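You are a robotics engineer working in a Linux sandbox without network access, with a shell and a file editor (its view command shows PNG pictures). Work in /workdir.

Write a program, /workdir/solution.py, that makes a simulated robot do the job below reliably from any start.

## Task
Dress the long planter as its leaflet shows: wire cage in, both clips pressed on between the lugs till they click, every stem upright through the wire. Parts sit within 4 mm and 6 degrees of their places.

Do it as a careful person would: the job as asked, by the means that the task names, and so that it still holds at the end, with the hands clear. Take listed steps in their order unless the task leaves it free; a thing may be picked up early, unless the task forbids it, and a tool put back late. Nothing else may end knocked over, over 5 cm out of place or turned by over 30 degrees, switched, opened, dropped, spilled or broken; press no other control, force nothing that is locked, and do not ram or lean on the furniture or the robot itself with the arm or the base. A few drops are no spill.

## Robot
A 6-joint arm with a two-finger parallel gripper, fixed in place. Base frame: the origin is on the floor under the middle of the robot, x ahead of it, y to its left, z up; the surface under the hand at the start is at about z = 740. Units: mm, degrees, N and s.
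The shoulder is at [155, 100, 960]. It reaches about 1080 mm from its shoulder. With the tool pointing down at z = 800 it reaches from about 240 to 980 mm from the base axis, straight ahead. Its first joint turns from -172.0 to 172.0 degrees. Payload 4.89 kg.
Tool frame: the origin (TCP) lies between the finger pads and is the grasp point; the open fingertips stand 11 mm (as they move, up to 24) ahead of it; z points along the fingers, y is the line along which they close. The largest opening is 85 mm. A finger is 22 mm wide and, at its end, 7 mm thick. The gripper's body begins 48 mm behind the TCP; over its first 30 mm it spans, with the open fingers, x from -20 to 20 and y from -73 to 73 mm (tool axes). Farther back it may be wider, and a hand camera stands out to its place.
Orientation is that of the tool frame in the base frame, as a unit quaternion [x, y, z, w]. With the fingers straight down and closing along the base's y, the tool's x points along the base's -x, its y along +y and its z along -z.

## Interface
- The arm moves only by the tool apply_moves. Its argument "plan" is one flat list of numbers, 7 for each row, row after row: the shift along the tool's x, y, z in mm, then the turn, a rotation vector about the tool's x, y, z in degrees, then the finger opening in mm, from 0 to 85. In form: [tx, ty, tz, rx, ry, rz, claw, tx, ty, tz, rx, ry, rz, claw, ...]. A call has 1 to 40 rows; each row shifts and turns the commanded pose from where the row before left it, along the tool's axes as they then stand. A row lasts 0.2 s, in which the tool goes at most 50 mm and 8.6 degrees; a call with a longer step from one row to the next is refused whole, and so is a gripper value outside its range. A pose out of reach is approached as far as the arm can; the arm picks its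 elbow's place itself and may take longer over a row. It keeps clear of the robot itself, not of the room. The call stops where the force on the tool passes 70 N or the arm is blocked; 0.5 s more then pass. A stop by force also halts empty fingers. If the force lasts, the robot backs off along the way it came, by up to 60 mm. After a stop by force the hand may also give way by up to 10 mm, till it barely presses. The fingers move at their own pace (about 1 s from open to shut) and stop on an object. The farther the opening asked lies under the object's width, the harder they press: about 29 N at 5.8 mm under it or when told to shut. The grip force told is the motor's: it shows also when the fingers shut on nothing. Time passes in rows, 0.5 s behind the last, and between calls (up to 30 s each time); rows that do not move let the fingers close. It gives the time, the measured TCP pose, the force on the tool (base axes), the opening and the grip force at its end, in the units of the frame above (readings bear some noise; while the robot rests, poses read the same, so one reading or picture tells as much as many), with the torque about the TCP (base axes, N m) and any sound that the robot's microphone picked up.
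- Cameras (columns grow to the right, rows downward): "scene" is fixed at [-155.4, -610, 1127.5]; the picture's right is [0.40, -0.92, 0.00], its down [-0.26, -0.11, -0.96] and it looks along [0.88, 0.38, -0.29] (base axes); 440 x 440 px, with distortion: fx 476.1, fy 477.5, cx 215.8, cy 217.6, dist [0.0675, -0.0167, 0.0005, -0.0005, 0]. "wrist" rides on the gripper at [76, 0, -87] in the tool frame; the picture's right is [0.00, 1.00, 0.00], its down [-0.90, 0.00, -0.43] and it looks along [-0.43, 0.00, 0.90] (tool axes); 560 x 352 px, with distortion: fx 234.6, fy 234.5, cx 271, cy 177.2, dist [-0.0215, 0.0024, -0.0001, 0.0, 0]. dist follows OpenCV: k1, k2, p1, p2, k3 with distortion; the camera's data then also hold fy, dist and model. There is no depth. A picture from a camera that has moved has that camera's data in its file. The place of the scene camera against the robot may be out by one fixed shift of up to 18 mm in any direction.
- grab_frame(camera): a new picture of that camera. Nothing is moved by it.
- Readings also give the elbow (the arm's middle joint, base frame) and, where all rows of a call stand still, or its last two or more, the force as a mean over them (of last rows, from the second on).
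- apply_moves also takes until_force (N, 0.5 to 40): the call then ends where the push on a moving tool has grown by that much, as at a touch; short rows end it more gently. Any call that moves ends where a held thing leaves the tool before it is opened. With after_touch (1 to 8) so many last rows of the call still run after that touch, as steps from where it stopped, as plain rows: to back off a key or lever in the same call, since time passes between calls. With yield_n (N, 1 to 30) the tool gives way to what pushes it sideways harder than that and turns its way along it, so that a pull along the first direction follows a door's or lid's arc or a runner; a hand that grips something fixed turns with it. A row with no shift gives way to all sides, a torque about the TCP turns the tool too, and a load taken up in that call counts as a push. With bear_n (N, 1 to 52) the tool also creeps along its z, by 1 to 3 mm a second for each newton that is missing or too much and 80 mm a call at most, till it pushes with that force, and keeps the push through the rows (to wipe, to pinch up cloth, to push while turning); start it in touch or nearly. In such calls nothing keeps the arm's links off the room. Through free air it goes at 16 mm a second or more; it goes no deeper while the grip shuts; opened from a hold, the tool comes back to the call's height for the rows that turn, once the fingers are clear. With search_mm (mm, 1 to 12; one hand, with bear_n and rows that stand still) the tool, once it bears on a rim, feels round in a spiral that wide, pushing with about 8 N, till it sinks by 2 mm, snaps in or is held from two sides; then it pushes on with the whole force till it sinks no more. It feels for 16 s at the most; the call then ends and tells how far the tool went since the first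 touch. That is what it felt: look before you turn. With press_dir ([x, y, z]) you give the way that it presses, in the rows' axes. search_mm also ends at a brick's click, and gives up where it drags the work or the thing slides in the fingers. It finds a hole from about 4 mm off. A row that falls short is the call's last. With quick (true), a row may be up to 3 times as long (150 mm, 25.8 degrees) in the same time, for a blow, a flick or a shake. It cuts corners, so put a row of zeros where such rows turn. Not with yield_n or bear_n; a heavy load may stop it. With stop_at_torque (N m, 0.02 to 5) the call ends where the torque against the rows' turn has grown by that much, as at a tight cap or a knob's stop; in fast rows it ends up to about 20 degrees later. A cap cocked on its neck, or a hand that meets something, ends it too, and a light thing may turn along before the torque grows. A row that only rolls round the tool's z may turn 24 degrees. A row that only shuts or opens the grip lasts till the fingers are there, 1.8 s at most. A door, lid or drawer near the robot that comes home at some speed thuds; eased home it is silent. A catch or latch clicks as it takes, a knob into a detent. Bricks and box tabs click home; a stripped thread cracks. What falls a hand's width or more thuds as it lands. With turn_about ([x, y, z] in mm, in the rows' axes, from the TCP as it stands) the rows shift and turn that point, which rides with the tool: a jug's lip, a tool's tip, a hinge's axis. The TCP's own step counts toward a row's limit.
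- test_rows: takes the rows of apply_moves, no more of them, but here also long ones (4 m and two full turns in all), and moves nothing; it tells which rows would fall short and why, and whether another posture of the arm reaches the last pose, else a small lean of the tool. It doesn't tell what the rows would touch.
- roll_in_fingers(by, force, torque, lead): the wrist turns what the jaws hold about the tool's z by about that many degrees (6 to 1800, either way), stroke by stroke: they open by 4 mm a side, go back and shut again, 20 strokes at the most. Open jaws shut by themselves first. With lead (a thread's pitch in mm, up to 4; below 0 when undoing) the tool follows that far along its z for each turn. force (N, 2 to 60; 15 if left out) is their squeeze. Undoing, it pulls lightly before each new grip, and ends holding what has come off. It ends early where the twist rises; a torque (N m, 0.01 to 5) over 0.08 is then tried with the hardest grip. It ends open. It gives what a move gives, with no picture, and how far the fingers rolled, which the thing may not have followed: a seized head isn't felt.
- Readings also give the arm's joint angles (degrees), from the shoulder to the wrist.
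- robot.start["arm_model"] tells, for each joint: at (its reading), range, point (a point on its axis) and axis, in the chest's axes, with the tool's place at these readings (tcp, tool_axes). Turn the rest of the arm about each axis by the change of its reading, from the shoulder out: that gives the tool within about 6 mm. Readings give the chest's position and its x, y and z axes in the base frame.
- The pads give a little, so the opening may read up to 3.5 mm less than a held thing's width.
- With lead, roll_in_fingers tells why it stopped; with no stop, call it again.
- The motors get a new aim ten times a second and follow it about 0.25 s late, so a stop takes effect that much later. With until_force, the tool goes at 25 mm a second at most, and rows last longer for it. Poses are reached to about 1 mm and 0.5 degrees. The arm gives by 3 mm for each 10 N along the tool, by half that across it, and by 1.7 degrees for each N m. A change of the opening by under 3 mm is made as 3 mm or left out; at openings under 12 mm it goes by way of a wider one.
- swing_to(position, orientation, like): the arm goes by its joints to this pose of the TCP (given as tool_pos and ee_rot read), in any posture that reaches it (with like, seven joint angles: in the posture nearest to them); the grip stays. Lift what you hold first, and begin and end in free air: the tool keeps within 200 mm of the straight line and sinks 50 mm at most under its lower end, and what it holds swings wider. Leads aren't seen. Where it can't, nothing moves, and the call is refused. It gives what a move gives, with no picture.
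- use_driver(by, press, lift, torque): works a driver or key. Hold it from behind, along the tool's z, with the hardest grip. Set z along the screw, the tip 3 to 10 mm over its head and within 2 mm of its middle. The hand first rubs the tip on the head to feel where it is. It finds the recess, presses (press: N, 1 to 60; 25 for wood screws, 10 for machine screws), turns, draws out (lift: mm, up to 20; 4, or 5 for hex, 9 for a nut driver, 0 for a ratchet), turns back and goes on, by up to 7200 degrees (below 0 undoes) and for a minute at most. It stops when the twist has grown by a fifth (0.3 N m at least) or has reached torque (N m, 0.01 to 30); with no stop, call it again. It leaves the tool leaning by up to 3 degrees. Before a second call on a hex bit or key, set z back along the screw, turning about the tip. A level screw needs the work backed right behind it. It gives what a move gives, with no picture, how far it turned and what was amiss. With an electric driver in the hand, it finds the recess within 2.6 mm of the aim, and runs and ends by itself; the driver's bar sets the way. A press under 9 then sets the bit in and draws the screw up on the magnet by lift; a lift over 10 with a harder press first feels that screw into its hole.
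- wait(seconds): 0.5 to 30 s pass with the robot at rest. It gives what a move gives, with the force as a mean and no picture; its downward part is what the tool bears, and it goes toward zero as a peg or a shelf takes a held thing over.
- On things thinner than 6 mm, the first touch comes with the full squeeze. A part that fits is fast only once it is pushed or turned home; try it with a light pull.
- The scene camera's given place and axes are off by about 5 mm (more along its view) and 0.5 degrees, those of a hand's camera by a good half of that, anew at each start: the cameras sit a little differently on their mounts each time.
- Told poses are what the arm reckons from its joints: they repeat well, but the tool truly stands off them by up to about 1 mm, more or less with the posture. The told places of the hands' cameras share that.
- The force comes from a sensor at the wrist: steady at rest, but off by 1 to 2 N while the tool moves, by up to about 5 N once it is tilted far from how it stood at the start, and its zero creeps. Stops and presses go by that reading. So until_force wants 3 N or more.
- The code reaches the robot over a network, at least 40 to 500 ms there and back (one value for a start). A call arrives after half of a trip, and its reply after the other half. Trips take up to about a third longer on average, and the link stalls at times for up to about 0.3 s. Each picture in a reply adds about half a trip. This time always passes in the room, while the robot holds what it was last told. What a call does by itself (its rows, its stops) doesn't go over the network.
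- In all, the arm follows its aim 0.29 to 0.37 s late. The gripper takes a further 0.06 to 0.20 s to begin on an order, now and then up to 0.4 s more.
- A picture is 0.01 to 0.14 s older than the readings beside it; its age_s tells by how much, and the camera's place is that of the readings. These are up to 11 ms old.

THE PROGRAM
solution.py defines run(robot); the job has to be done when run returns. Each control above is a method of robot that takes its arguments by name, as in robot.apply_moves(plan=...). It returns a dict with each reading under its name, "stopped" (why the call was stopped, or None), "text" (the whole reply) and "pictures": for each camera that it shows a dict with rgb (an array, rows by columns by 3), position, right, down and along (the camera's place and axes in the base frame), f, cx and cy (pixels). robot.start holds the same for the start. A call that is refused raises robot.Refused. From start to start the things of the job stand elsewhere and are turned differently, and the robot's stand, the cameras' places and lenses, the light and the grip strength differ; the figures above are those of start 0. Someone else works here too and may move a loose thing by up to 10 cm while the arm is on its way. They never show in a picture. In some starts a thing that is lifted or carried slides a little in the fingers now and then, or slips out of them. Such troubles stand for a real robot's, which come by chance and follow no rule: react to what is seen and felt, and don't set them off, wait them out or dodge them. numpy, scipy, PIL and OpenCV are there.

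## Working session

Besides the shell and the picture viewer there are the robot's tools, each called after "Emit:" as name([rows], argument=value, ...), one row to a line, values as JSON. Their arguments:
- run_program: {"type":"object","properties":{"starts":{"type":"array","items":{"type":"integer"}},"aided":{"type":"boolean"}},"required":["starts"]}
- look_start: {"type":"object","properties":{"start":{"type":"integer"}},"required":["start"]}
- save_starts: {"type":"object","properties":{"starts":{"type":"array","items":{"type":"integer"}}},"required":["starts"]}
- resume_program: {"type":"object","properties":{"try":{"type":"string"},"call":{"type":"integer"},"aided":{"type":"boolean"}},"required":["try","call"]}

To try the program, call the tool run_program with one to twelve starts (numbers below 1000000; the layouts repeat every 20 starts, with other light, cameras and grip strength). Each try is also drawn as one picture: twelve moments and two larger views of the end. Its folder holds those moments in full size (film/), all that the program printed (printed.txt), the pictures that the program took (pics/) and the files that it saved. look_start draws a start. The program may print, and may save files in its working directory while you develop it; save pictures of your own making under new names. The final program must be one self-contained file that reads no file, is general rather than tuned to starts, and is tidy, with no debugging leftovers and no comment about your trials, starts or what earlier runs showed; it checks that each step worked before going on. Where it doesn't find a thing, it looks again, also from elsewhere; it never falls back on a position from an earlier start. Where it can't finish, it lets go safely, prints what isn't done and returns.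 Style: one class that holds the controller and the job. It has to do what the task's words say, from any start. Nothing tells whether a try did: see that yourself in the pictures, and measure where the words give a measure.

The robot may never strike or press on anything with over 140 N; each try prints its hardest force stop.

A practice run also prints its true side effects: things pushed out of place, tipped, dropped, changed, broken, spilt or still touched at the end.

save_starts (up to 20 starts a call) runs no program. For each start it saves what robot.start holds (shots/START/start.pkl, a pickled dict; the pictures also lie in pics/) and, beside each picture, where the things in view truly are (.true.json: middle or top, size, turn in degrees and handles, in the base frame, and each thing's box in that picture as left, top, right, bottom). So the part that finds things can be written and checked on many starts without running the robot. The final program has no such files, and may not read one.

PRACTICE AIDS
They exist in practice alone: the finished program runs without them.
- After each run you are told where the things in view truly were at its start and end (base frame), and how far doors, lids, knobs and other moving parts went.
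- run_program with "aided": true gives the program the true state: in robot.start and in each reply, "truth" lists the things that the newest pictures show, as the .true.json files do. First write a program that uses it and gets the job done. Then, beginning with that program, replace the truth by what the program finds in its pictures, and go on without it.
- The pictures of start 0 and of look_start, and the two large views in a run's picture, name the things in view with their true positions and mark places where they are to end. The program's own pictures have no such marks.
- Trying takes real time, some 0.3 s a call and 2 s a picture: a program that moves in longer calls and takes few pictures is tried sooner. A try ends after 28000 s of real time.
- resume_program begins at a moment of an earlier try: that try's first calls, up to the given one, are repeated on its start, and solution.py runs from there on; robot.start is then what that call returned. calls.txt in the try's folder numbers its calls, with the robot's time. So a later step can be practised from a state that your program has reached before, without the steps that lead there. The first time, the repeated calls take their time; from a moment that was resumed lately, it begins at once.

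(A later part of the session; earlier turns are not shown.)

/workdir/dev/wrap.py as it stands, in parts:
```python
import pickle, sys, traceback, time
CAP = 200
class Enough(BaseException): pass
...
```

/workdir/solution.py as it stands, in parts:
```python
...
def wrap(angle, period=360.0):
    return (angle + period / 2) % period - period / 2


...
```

```bash
cd /workdir && cat src/60_plan.py src/80_plant.py
```

```text
    # ------------------------------------------------------------------ choosing grasps

    def grip_point(self):
        """Where a shaft is held, in the tool frame: near the corner of the pads, so that the fingers stay short of the mesh."""
        return np.array([GRIP_ACROSS, 0, self.fingertip(STEM_WIDTH) - GRIP_DEPTH])

    def hold_for(self, slant, height):
        """A held stem's pose in the tool frame. Its x points to the side on which the hand is."""
        return pose(self.grip_point(), turn((0, slant, 0)) @ turn((180, 0, 0))) @ pose(-UP * height)

    def ways(self, stages, hold, side):
        """Tool poses from a grip out into the open: with the stem passing through its stages, and without it."""
        carrying = [standing(stage[:3, 3], stage[:3, 2], side) @ inv(hold) for stage in stages]
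        back = BACK_OFF / np.hypot(*hold[:2, 2])
        leaving = [shifted(carrying[0] @ pose(-UP * back * part), UP * rise) for part, rise in RETREAT]
        return ([self.pulled_in(tool, stage[:3, 3], stage[:3, 2]) for tool, stage in zip(carrying, stages)],
                [self.pulled_in(tool, stages[0][:3, 3], stages[0][:3, 2]) for tool in leaving])

    def approach(self, stages, hold, blocks):
        """The ways to and from a stem that leave the hand most room."""
        shut, parted = self.hand_points(STEM_WIDTH), self.hand_points(PARTED)

        def worth(room, tool):
            return min(room, 10) + 0.1 * min(room, 20) - abs(self.roll_of(tool)) / 150

        def roughly(side):
            tool = standing(stages[0][:3, 3], stages[0][:3, 2], side) @ inv(hold)
            swept = np.vstack([parted, parted - UP * BACK_OFF])
            return worth(self.clearance(tool, swept, blocks), tool) if self.in_reach(tool) else -99.0

        def fully(side):
            carrying, leaving = self.ways(stages, hold, side)
            if any(tool is None for tool in carrying + leaving):
                return SimpleNamespace(worth=-99.0, room=-99.0)
            room = min([self.clearance(tool, shut, blocks) for tool in carrying]
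                       + [self.clearance(tool, parted, blocks) for tool in leaving])
            return SimpleNamespace(worth=worth(room, carrying[0]), room=room, side=side, carrying=carrying, leaving=leaving)

        sides = sorted(range(0, 360, 10), key=roughly)[-3:]
        sides = [max(range(side - 6, side + 7, 2), key=roughly) for side in sides]
        return max(map(fully, set(sides)), key=lambda way: way.worth)

    def way_for(self, stages, hold, without=None):
        way = self.approach(stages, hold, self.obstacles(without))
        if way.room < -12:
            raise RuntimeError("there is no room for the hand")
        return way

    def in_cell(self, cell, towards, foot, lean, rise=0.0):
        """A stem's pose in a cell, `rise` over the floor, its foot shifted and its shaft leaning one way."""
        axis = UP * np.cos(np.radians(lean)) + heading(towards) * np.sin(np.radians(lean))
        return self.cage @ standing(np.array([*cell, rise]) + heading(towards) * foot, axis, towards)

    def at_rest(self, cell, lean=REST_LEAN):
        """The far row rests away from the robot and the others towards it, which leaves most room between them."""
        return self.in_cell(cell, 90 if cell[1] > 0 else -90, REST_FOOT, lean)

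    def passing_lean(self, kind, cell):
        """The bearing and the lean that keep a stem's head clearest of the planted heads as it goes through its cell."""
        height, radius = widest(kind)
        heads = [(carry(inv(self.cage) @ stem.pose, UP * widest(stem.kind)[0]), widest(stem.kind)[1])
                 for stem in self.stems if stem.cell not in (None, cell) and widest(stem.kind)[0] >= height]

        def cost(option):
            slope = heading(option[0])[:2] * np.tan(np.radians(option[1]))
            gaps = [np.linalg.norm(cell + slope * (at[2] - CAGE_DECKS[1]) - at[:2]) - radius - other for at, other in heads]
            return sum(max(6 - gap, 0) ** 2 for gap in gaps) + 0.5 * option[1]

        return min(itertools.product(range(0, 360, 30), (0, 4, 8)), key=cost)

    def settling(self, cell):
        """A stem's stages from its rest up to where its foot is over the lower deck."""
        return [self.at_rest(cell), self.in_cell(cell, 0, 0, 0, 15)]

    def let_in(self, kind, cell):
        """A stem's stages from its rest up: upright till its foot is over the lower deck, then leaning in the upper one."""
        towards, lean = self.passing_lean(kind, cell)
        stages = self.settling(cell)
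        for rise in (17, 45, 73, 90):
            foot = -max(CAGE_DECKS[1] - rise, 0) * np.tan(np.radians(lean))
            stages.append(self.in_cell(cell, towards, foot, lean, rise))
        return stages

    def threaded(self, stem):
        """Whether a stem's foot is under the upper deck."""
        return self.over_planter(stem.pose[:3, 3]) and (inv(self.cage) @ stem.pose)[2, 3] < CAGE_DECKS[1] - 5

    def cell_of(self, stem):
        """The cell of the upper deck through which a planted stem goes."""
        return nearest_cell(carry(inv(self.cage) @ stem.pose, UP * CAGE_DECKS[1]))

    def eased(self, stem):
        """A planted stem's stages from where it stands till it hangs upright, its foot over the lower deck."""
        cell = self.cell_of(stem)
        astray = np.linalg.norm((inv(self.cage) @ stem.pose)[:2, 3] - cell) > 8
        return [stem.pose, *([stem.pose @ pose(UP * 14)] if astray else []), self.settling(cell)[1]]

    def drawn_out(self, stem):
        """A stem's stages from where it stands up into the open."""
        if stem.cell:
            return self.eased(stem) + self.let_in(stem.kind, self.cell_of(stem))[2:]
        way = stem.pose[:3, 2] if self.threaded(stem) or tilt(stem.pose) < 9 else UP
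        return [shifted(stem.pose, way * rise) for rise in (0, 45, 90)]

    def choose(self, stems, grasps, *routes):
        """The stem and the grasp that leave most room on these routes, each of which gives a stem's stages, and those rooms."""
        options = []
        for rank, grasp in enumerate(grasps):
            hold = self.hold_for(*grasp)
            for stem in stems:
                rooms = [self.approach(route(stem), hold, self.obstacles(stem)).room for route in routes]
                worth = min(*rooms, 7) + 0.02 * np.minimum(rooms, 20).sum() - 0.3 * rank - 5 * stem.missed.count(grasp)
                options.append((worth, stem, grasp, rooms))
        return max(options, key=lambda option: option[0])[1:]

    # ------------------------------------------------------------------ planting

    def survey_stems(self):
        """Finds the stems that wait at either end of the planter. While some are lacking, it looks again from elsewhere."""
        self.stems = [stem for stem in self.stems if stem.cell]
        for swing, end in itertools.product((0, 20, -20), (1, -1)):
            middle = carry(BENCH, (np.mean(BENCH_X) + 15, np.mean(BENCH_Y) + 220 * end, 860))
            views = [self.look(middle, BENCH_HEADING + end * (roll + swing), slant, 290)
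                     for roll, slant in ((10, 40), (50, 45), (90, 50))]
            for stem in sorted(self.stems_in(views, middle), key=lambda stem: -stem.score):
                apart = all(distance(stem.pose @ pose(UP * 80), other.pose @ pose(UP * 80)) > 25 for other in self.stems)
                # A faint stem may be made up of the shafts of others, so it has to show without those.
                if apart and (stem.score > 0.3 or self.fit_standing(stem, views, 2).doubt < 4):
                    self.stems.append(stem)
            if all(sum(stem.kind == kind for stem in self.stems) >= len(cells) for kind, cells in LEAFLET):
                break
        print("stems", "".join(stem.kind[0] for stem in self.stems))  # debug

    def note_stands(self):
        """Takes the stands to lie round the feet of the stems at either end."""
        for end in (1, -1):
            feet = [stem.pose[:2, 3] for stem in self.stems if end * (inv(self.planter) @ stem.pose)[0, 3] > 0]
            if feet:
                centre, size, yaw = cv2.minAreaRect(np.float32(feet))
                self.stands.append((*centre, BENCH_Z + STAND_TOP, np.radians(yaw), *(np.array(size) / 2 + STAND_MARGIN), 0))

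    def waiting(self, kind):
        return [stem for stem in self.stems if stem.kind == kind and not stem.cell]

    def withdraw(self, stem):
        """Counts a stem as lost till it stands in a cell."""
        self.stems = [other for other in self.stems if other is not stem]
        self.astray = stem

    def recover(self, stem):
        """Looks for a lost stem where it was last known to be, then all over the bench. Tells whether it is found."""
        near, stem.cell = self.tool[:3, 3], None
        lying = stem.pose is not None and tilt(stem.pose) > 9
        close_by = stem.pose is not None and np.hypot(*(stem.pose[:3, 3] - near)[:2]) < 90
        if lying or not close_by or self.over_planter(stem.pose[:3, 3]) or not self.measure_stem(stem):
            stem.pose = self.find_stray(stem.kind, near, [stem.pose @ pose(UP * 60)] if lying else [])
        self.astray = None if stem.pose is None else stem
        return stem.pose is not None

    def choose_for(self, stems, cell):
        return self.choose(stems, GRASPS[stems[0].kind], self.drawn_out, lambda stem: self.let_in(stem.kind, cell))

    def next_stem(self, kind, cell):
        """A stem of this kind, freshly measured, or None. One that has just got lost comes first."""
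        lost, self.astray = self.astray, None
        if lost and lost.kind == kind and len(lost.missed) < 4 and self.recover(lost):
            return lost
        for surveyed in (False, True):
            if surveyed:
                self.take_stock()
            if self.waiting(kind):
                stem = self.choose_for(self.waiting(kind), cell)[0]
                if self.measure_stem(stem):
                    return stem
        lost = SimpleNamespace(kind=kind, pose=None, cell=None, missed=[])
        return lost if self.recover(lost) else None

    def fetch(self, stem, cell):
        """Takes a stem for a cell. A fallen one that cannot be held that way is only taken to be laid down in the open."""
        _, grasp, rooms = self.choose_for([stem], cell)
        cramped = rooms[0] < 2 and tilt(stem.pose) > 9
        if cramped:
            _, grasp, _ = self.choose([stem], RESCUE_GRASPS + GRASPS[stem.kind], self.drawn_out)
        self.take_stem(stem, grasp, self.drawn_out(stem))
        if cramped:
            raise RuntimeError("the fallen stem has to be laid down first")

    def take_stem(self, stem, grasp, stages):
        """Takes a stem by its shaft and leads it through the stages. Gives the side from which the hand holds it."""
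        stem.missed.append(grasp)
        way = self.way_for(stages, self.hold_for(*grasp), stem)
        print(stem.kind[0], grasp, "room %.0f" % way.room, end=" ")  # debug
        self.reaches += 1
        self.opening = PARTED
        self.travel(way.leaving[-1])
        if self.feel(way.leaving[-2:1:-1], 20, 6):
            raise RuntimeError("something is in the way of the stem")
        if not self.feel(way.leaving[1::-1], 4, 6) or distance(self.tool, way.leaving[0]) < GRIP_DEPTH - 1:
            hold = inv(self.tool) @ standing(stem.pose[:3, 3], stem.pose[:3, 2], way.side)
            self.grip(0)
            if abs(self.gap - STEM_WIDTH) < 2:
                stem.missed.pop()
                self.withdraw(stem)
                self.held = SimpleNamespace(hold=hold, points=stem_points(stem.kind), home=self.spare @ LAID_DOWN,
                                            planned=self.hold_for(*grasp), grip=carry(hold, UP * grasp[1]) * (1, 0, 1))
                self.move(*way.carrying[1:], pace=8 if stem.cell else 15)
                return way.side
        print("gap", self.gap)  # debug
        self.grip(PARTED)
        self.move(*way.leaving[1:], pace=15)
        raise RuntimeError("the fingers missed the stem")

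    def foot_rating(self, view, feet, grip):
        """How much the picture looks like the dark end of a shaft that runs from the grip to each of these feet."""
        axes = unit(grip - feet)
        points = feet[..., None, :] + axes[..., None, :] * np.arange(4, 30, 3)[:, None]
        reach = self.project(view, points)[1] * (STEM_RADIUS + 1) + 1
        left, on, right = self.across(view, "red", 1.5, points, axes[..., None, :], reach)
        pixels = self.project(view, feet)[0]
        way = unit(self.project(view, feet + axes)[0] - pixels)
        beyond, within = self.sample(view, "red", 1.0, np.stack([pixels - way, pixels + way]))
        return np.mean((left + right) / 2 - on, -1) + beyond - within

    def on_free_spot(self):
        """The tool's pose that stands the held stem on the free spot. It faces along the bench, so that a stem that falls stays on it."""
        for roll in np.array([75, -75, 45, -45, 0]) * np.copysign(1, self.roll_of(self.tool)):
            tool = self.bring(flat(*carry(self.spare, (0, -12, 0)), BENCH_HEADING + 180 + roll))
            if self.in_reach(tool) and self.clearance(tool, self.hand_points(STEM_WIDTH), self.obstacles()) > 10:
                return tool
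        raise RuntimeError("there is no room for the hand at the free spot")

    def gauge_stem(self):
        """Finds the held stem's foot: how low it is by a touch on the free spot, and where from a picture."""
        down = self.on_free_spot()
        over = shifted(down, UP * (MOST_SLIDE + 8))
        aside = BENCH[:3, 1] @ ((self.tool - down) @ self.held.hold)[:3, 3]
        self.ferry(shifted(over, BENCH[:3, 1] * np.clip(aside, -170, 170)), over)
        if not self.feel([shifted(down, UP * 4)], 1.2, 3) and not self.feel([shifted(down, -UP * 20)], 0.6, 3):
            raise RuntimeError("the stem is not in the fingers")
        before = self.held.hold
        touched = self.tool @ before
        touched[2, 3] = BENCH_Z - 0.4
        foot = carry(inv(self.tool), touched[:3, 3])
        self.move(shifted(self.tool, UP * 10), pace=5)
        view, grip = self.snap(), carry(self.tool, self.held.grip)
        level = flat(*carry(self.tool, foot), bearing((self.tool @ before)[:3, 0]))
        offsets = np.dstack([*np.mgrid[-40:40.1:0.25, -6:6.1:0.25], np.zeros((321, 49))])
        ratings = self.foot_rating(view, carry(level, offsets), grip)
        if ratings.max() < 0.3:
            raise RuntimeError("the stem's foot is not to be seen")
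        offset = offsets[np.unravel_index(ratings.argmax(), ratings.shape)] + (FOOT_BLUR, 0, 0)
        print("gauge %.1f" % ratings.max(), offset[:2], "%.1f" % (foot - before[:3, 3])[2], end=" ")  # debug
        # Where the stem has not slid, the picture and the measure before the grasp are equally good.
        if abs(offset[0]) < 3:
            offset[0] /= 2
        foot = carry(level, offset)
        self.held.hold = inv(self.tool) @ standing(foot, grip - foot, bearing(level[:3, 0]))

    def lower_stem(self, stem, cell, stages, side):
        """Leads the held stem down its stages without touching the wire, and lets go just over the floor.

        If something is in the way, it goes back up instead. Tells whether the stem is in.
        """
        carrying, leaving = self.ways(stages, self.held.hold, side)[0], self.ways(stages, self.held.planned, side)[1]
        if any(tool is None for tool in carrying + leaving):
            raise RuntimeError("the cell is out of reach")
        if not self.feel(carrying[:0:-1] + [shifted(carrying[0], UP * 4)], 3, 4):
            self.feel([shifted(carrying[0], UP * 0.3)], 0.6, 3)
        print((inv(self.cage) @ self.tool @ self.held.hold)[:3, 3] - (inv(self.cage) @ self.at_rest(cell))[:3, 3], end=" ")  # debug
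        if self.height_over(self.cage) > 6:
            way_up = self.ways(self.let_in(stem.kind, cell), self.held.hold, side)[0]
            self.move(*[tool for tool in way_up if tool is not None and tool[2, 3] > self.tool[2, 3] + 3], pace=8)
            return False
        self.grip(PARTED)
        stem.pose, stem.cell, self.astray = self.at_rest(cell, 3.5), cell, None
        self.stems.append(stem)
        # If the stem has slid, the fingers first go down its shaft, so as not to drag its head along.
        self.move(*leaving[int(self.tool[2, 3] < leaving[0][2, 3] + 2):], pace=15)
        return True

    def set_stem(self, stem, cell):
        """Brings the held stem into its cell."""
        for tries in range(3):
            self.gauge_stem()
            way = self.way_for(self.let_in(stem.kind, cell), self.held.planned)
            self.ferry(self.lifted(self.bring(way.carrying[-1] @ self.held.planned), 15))
            there = self.cage_in_place([self.snap()])
            print("room %.0f" % way.room, "%d/%d" % self.passing_lean(stem.kind, cell), end=" ")  # debug
            if not there and not tries:
                self.locate_planter()
            elif self.lower_stem(stem, cell, self.let_in(stem.kind, cell), way.side):
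                return
        raise RuntimeError("the stem does not go through the wire")

    def reset_stem(self, stem):
        """Sets a planted stem anew, if the hand has room: within its cell, or by way of the open if it is in another."""
        cell = stem.cell
        in_cell = np.allclose(self.cell_of(stem), cell)
        up, down = (self.eased(stem), self.settling(cell)) if in_cell else (self.drawn_out(stem), self.let_in(stem.kind, cell))
        _, grasp, rooms = self.choose([stem], GRASPS[stem.kind], lambda _: up, lambda _: down)
        print("reset", in_cell, "%.0f" % min(rooms), end=" ")  # debug
        if min(rooms) < -2:
            return False
        side = self.take_stem(stem, grasp, up)
        if not (in_cell and self.lower_stem(stem, cell, down, side)):
            self.set_stem(stem, cell)
        return True

    def stands_well(self, stem, share):
        """Whether a planted stem is seen upright in its cell, within this share of what is allowed."""
        def well():
            foot = (inv(self.cage) @ stem.pose)[:2, 3]
            return np.linalg.norm(foot - stem.cell) < share * MOST_OFF and tilt(stem.pose) < share * MOST_TILT

        views = self.measure_stem(stem, well)
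        if not views:
            self.withdraw(stem)
            raise RuntimeError("the stem is not in its cell")
        self.cage_in_place(views)
        print("=>", stem.kind[0], len(views), (inv(self.cage) @ stem.pose)[:2, 3] - stem.cell, "%.1f" % tilt(stem.pose), "%d" % bearing((inv(self.cage) @ stem.pose)[:3, 2]), well())  # debug
        return well()

    def plant(self, kind, cell, share):
        """Sees to it that a stem stands in the cell, and sets it anew till it stands well. Tells whether it does."""
        stem = next((stem for stem in self.stems if stem.cell == cell), None)
        if stem is None:
            stem = self.next_stem(kind, cell)
            if stem is None:
                return False
            if self.threaded(stem) and tilt(stem.pose) < 15 and np.allclose(self.cell_of(stem), cell):
                stem.cell, self.astray = cell, None
                self.stems.append(stem)
            else:
                self.fetch(stem, cell)
                self.set_stem(stem, cell)
        for resets in range(3):
            if self.stands_well(stem, share):
                return True
            if resets == 2 or not self.reset_stem(stem):
                return False
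```

View /workdir/runs/031_start79/film.png

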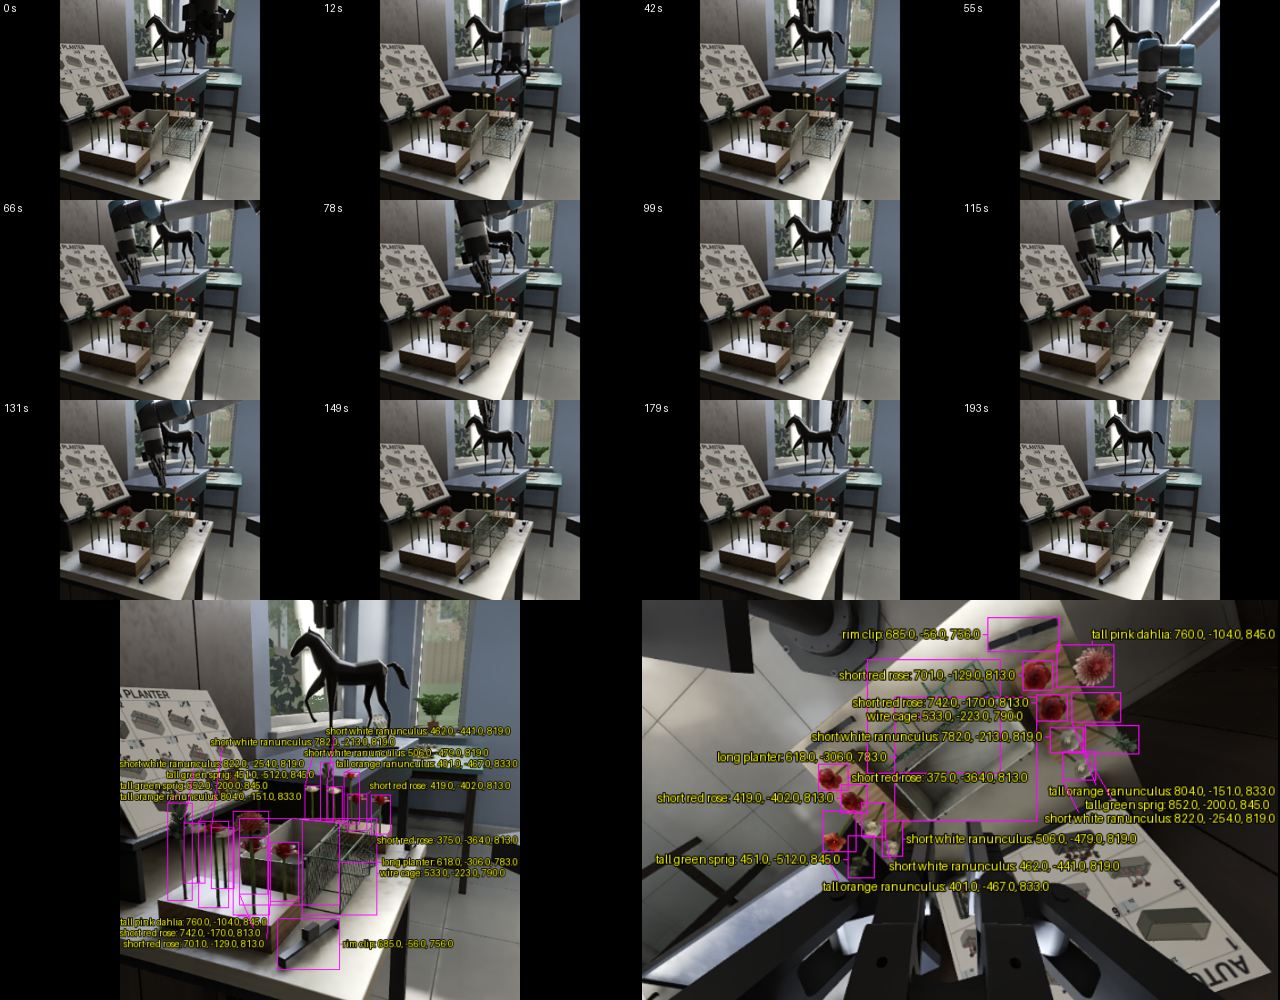

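```bash
cd /workdir && cp -r src src_031 && cat > build.sh <<'EOF'
cd /workdir
if [ "$1" = final ]; then cat src/*.py | grep -v '# debug$' > solution.py; else cat src/*.py dev/wrap.py > solution.py; fi
[ "$1" = drop ] && cat dev/drop.py >> solution.py
python3 -m py_compile solution.py
EOF
sed -i 's/^CAP = 200/CAP = 900/' dev/wrap.py
sh build.sh final; grep -n "debug\|print(" solution.py; echo; awk 'length>120 {print FILENAME":"FNR": "length}' src/*.py | wc -l; for f in src/*.py; do grep -v '# debug$' $f | awk -v f=$f 'length>120 {print f": "$0}'; done
```

```text
1556:                print(f"{name}: {trouble}")
1594:        print(f"Not done: {'; '.join(undone)}." if undone else "The planter is dressed.")

53
src/10_head.py:                                contrast=lambda inner, on, outer: np.tanh((on - inner) / 0.3) + np.tanh((on - outer) / 0.3)),
src/10_head.py:     cells = [((np.round(point[0] / CAGE_PITCH - row % 2 / 2) + row % 2 / 2) * CAGE_PITCH, row * CAGE_ROW) for row in rows]
src/10_head.py:     return np.vstack([shaft] + [UP * height + radius * heading(a) for height, radius in HEADS[kind] for a in range(0, 360, 60)])
src/20_arm.py:         """Poses on the line between two, at most this far apart, with the wrist turning the way that its range allows."""
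src/20_arm.py:         return [pose(start[:3, 3] + part * (end - start)[:3, 3], turn(UP * np.interp(part, (0, 1), rolls)) @ first @ turn(swing * part))
src/20_arm.py:         path = [tool for ends in zip((self.tool, *goals), goals) for tool in self.between(*ends, 24, 7.5)[:-1]] + [goals[-1]]
src/20_arm.py:                 points += [(x, side * y, z) for x in np.linspace(x0, x1, 4) for y in np.linspace(y0, y1, 3) for side in (1, -1)]
src/20_arm.py:         return ARM_STRETCH[0] < stretch < ARM_STRETCH[1] and abs(joint) < ROLL_RANGE and abs(joint - self.roll_of(tool)) < 90
src/20_arm.py:             parts += [(side * CLIP_X, 0, CLIP_SEAT + CLIP_BAR, *CLIP_HALF[::-1]), (side * CLIP_X, 0, CLIP_SEAT + CLIP_BLOCK, 7, 14)]
src/30_camera.py:                     rating = part.contrast(np.roll(top, sign * reach, axis), top, np.roll(top, -sign * reach, axis)) * seen
src/40_parts.py:             frame += [((side * x, y, low), (side * x, y, top)) for x in CAGE_POSTS for y in (-CAGE_HALF[1], CAGE_HALF[1])]
src/40_parts.py:         trials = [frame @ flat(x, y, 0, yaw) for x in shifts for y in shifts for yaw in np.arange(-swing, swing + 1, 1.5)]
src/40_parts.py:         """How well the pictures show the planter's bright rim and dark lugs at this pose, but for those under a clip."""
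src/40_parts.py:         lugs, lug_way = along_lines([((sx * x, sy * (LUGS_Y - 1.5), PLANTER_RIM - 1), (sx * x, sy * (LUGS_Y + 1.5), PLANTER_RIM - 1))
src/40_parts.py:                 total += self.seen_mean(view, edge, np.maximum(rise, -0.3 * rise), bare(rim) * (1 + np.abs(rim_way[:, 1])))
src/50_stems.py:         """Shifts and tilts a stem's pose till its shaft matches at these heights, of which each view has `seen` some."""
src/50_stems.py:             return seen * [self.shaft_rating(view, carry(trial, heights[:, None] * UP), trial[:3, 2], blur) for view in views]
src/50_stems.py:                     insights.append(self.insight(eye, stem.pose, heights[self.visible(eye, points, stem)]) * (1 - abs(roll) / 900))
src/50_stems.py:         """The likeliest pose of a standing stem within `reach` of its cell or place, and how well the pictures show it."""
src/50_stems.py:         axes = unit(UP + 0.045 * np.array([(x, y, 0) for x in range(-4, 5) for y in range(-4, 5) if np.hypot(x, y) < 4.5]))
src/50_stems.py:         doubt = self.doubt([self.insight(eye, fitted, heights[(row > 0.5) & good]) for eye, row, good in zip(eyes, seen, shown)])
src/50_stems.py:         return SimpleNamespace(pose=fitted @ pose(UP * (stem.pose - fitted)[2, 3]), score=ratings @ seen.sum(1), clear=clear, doubt=doubt)
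src/55_stray.py:                 sunk = max(BENCH_Z + 0.6 * radius * np.hypot(*stem[:2, 2]) - carry(stem, UP * height)[2], BENCH_Z - 8 - stem[2, 3], 0)
src/55_stray.py:                 options.append(((shaft + 0.3 * end) / (profile.max() + 0.05) + 0.4 * head - 0.05 * sunk, stem, shaft, head))
src/55_stray.py:         """Looks at a piece of shaft from close by. Gives how well it shows as a stem of this kind, and that stem's pose."""
src/55_stray.py:         tools = [self.viewpoint(line[:3, 3], BENCH_HEADING + roll, slant) for roll, slant in ((-80, 30), (0, -5), (0, 35), (80, 30))]
src/55_stray.py:         middles = [carry(BENCH, (np.mean(BENCH_X) - 30, np.mean(BENCH_Y) + shift, BENCH_Z + 40)) for shift in (-200, 0, 200)]
src/55_stray.py:             views = [self.look(middle, BENCH_HEADING + roll, slant, 400) for roll, slant in ((-80, 25), (-25, 5), (25, 25), (80, 20))]
src/60_plan.py:         """Where a shaft is held, in the tool frame: near the corner of the pads, so that the fingers stay short of the mesh."""
src/60_plan.py:             return SimpleNamespace(worth=worth(room, carrying[0]), room=room, side=side, carrying=carrying, leaving=leaving)
src/60_plan.py:         """The bearing and the lean that keep a stem's head clearest of the planted heads as it goes through its cell."""
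src/60_plan.py:             gaps = [np.linalg.norm(cell + slope * (at[2] - CAGE_DECKS[1]) - at[:2]) - radius - other for at, other in heads]
src/60_plan.py:         """A stem's stages from its rest up: upright till its foot is over the lower deck, then leaning in the upper one."""
src/60_plan.py:         """The stem and the grasp that leave most room on these routes, each of which gives a stem's stages, and those rooms."""
src/70_fit.py:         """Feels for a clip where it dropped on the planter. Takes it across its bar, whichever way up, to the free spot."""
src/70_fit.py:         tool = min((clip @ pointing_down(UP * height, yaw) for yaw in (0, 180)), key=lambda tool: abs(self.roll_of(tool)))
src/70_fit.py:         self.held.home = min(map(self.clip_spot, (0, 180)), key=lambda spot: abs(self.roll_of(self.bring(spot)) - self.roll_of(tool)))
src/70_fit.py:             return max(self.clip_match(views, frame, blur), *(1.3 * self.fallen_clip_match(views, end, blur) for end in ends(frame)))
src/70_fit.py:             fallen = max((self.fit_flat(self.fallen_clip_match, [view], end, 8) for end in ends(frame)), key=lambda fit: fit[1])[0]
src/80_plant.py:         """Finds the stems that wait at either end of the planter. While some are lacking, it looks again from elsewhere."""
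src/80_plant.py:                 apart = all(distance(stem.pose @ pose(UP * 80), other.pose @ pose(UP * 80)) > 25 for other in self.stems)
src/80_plant.py:                 self.stands.append((*centre, BENCH_Z + STAND_TOP, np.radians(yaw), *(np.array(size) / 2 + STAND_MARGIN), 0))
src/80_plant.py:         """Takes a stem for a cell. A fallen one that cannot be held that way is only taken to be laid down in the open."""
src/80_plant.py:         """The tool's pose that stands the held stem on the free spot. It faces along the bench, so that a stem that falls stays on it."""
src/80_plant.py:         """Sets a planted stem anew, if the hand has room: within its cell, or by way of the open if it is in another."""
src/80_plant.py:         up, down = (self.eased(stem), self.settling(cell)) if in_cell else (self.drawn_out(stem), self.let_in(stem.kind, cell))
src/90_run.py:         """Goes through the leaflet, then over the stems again till none has had to be touched. Gives what is not done."""
```

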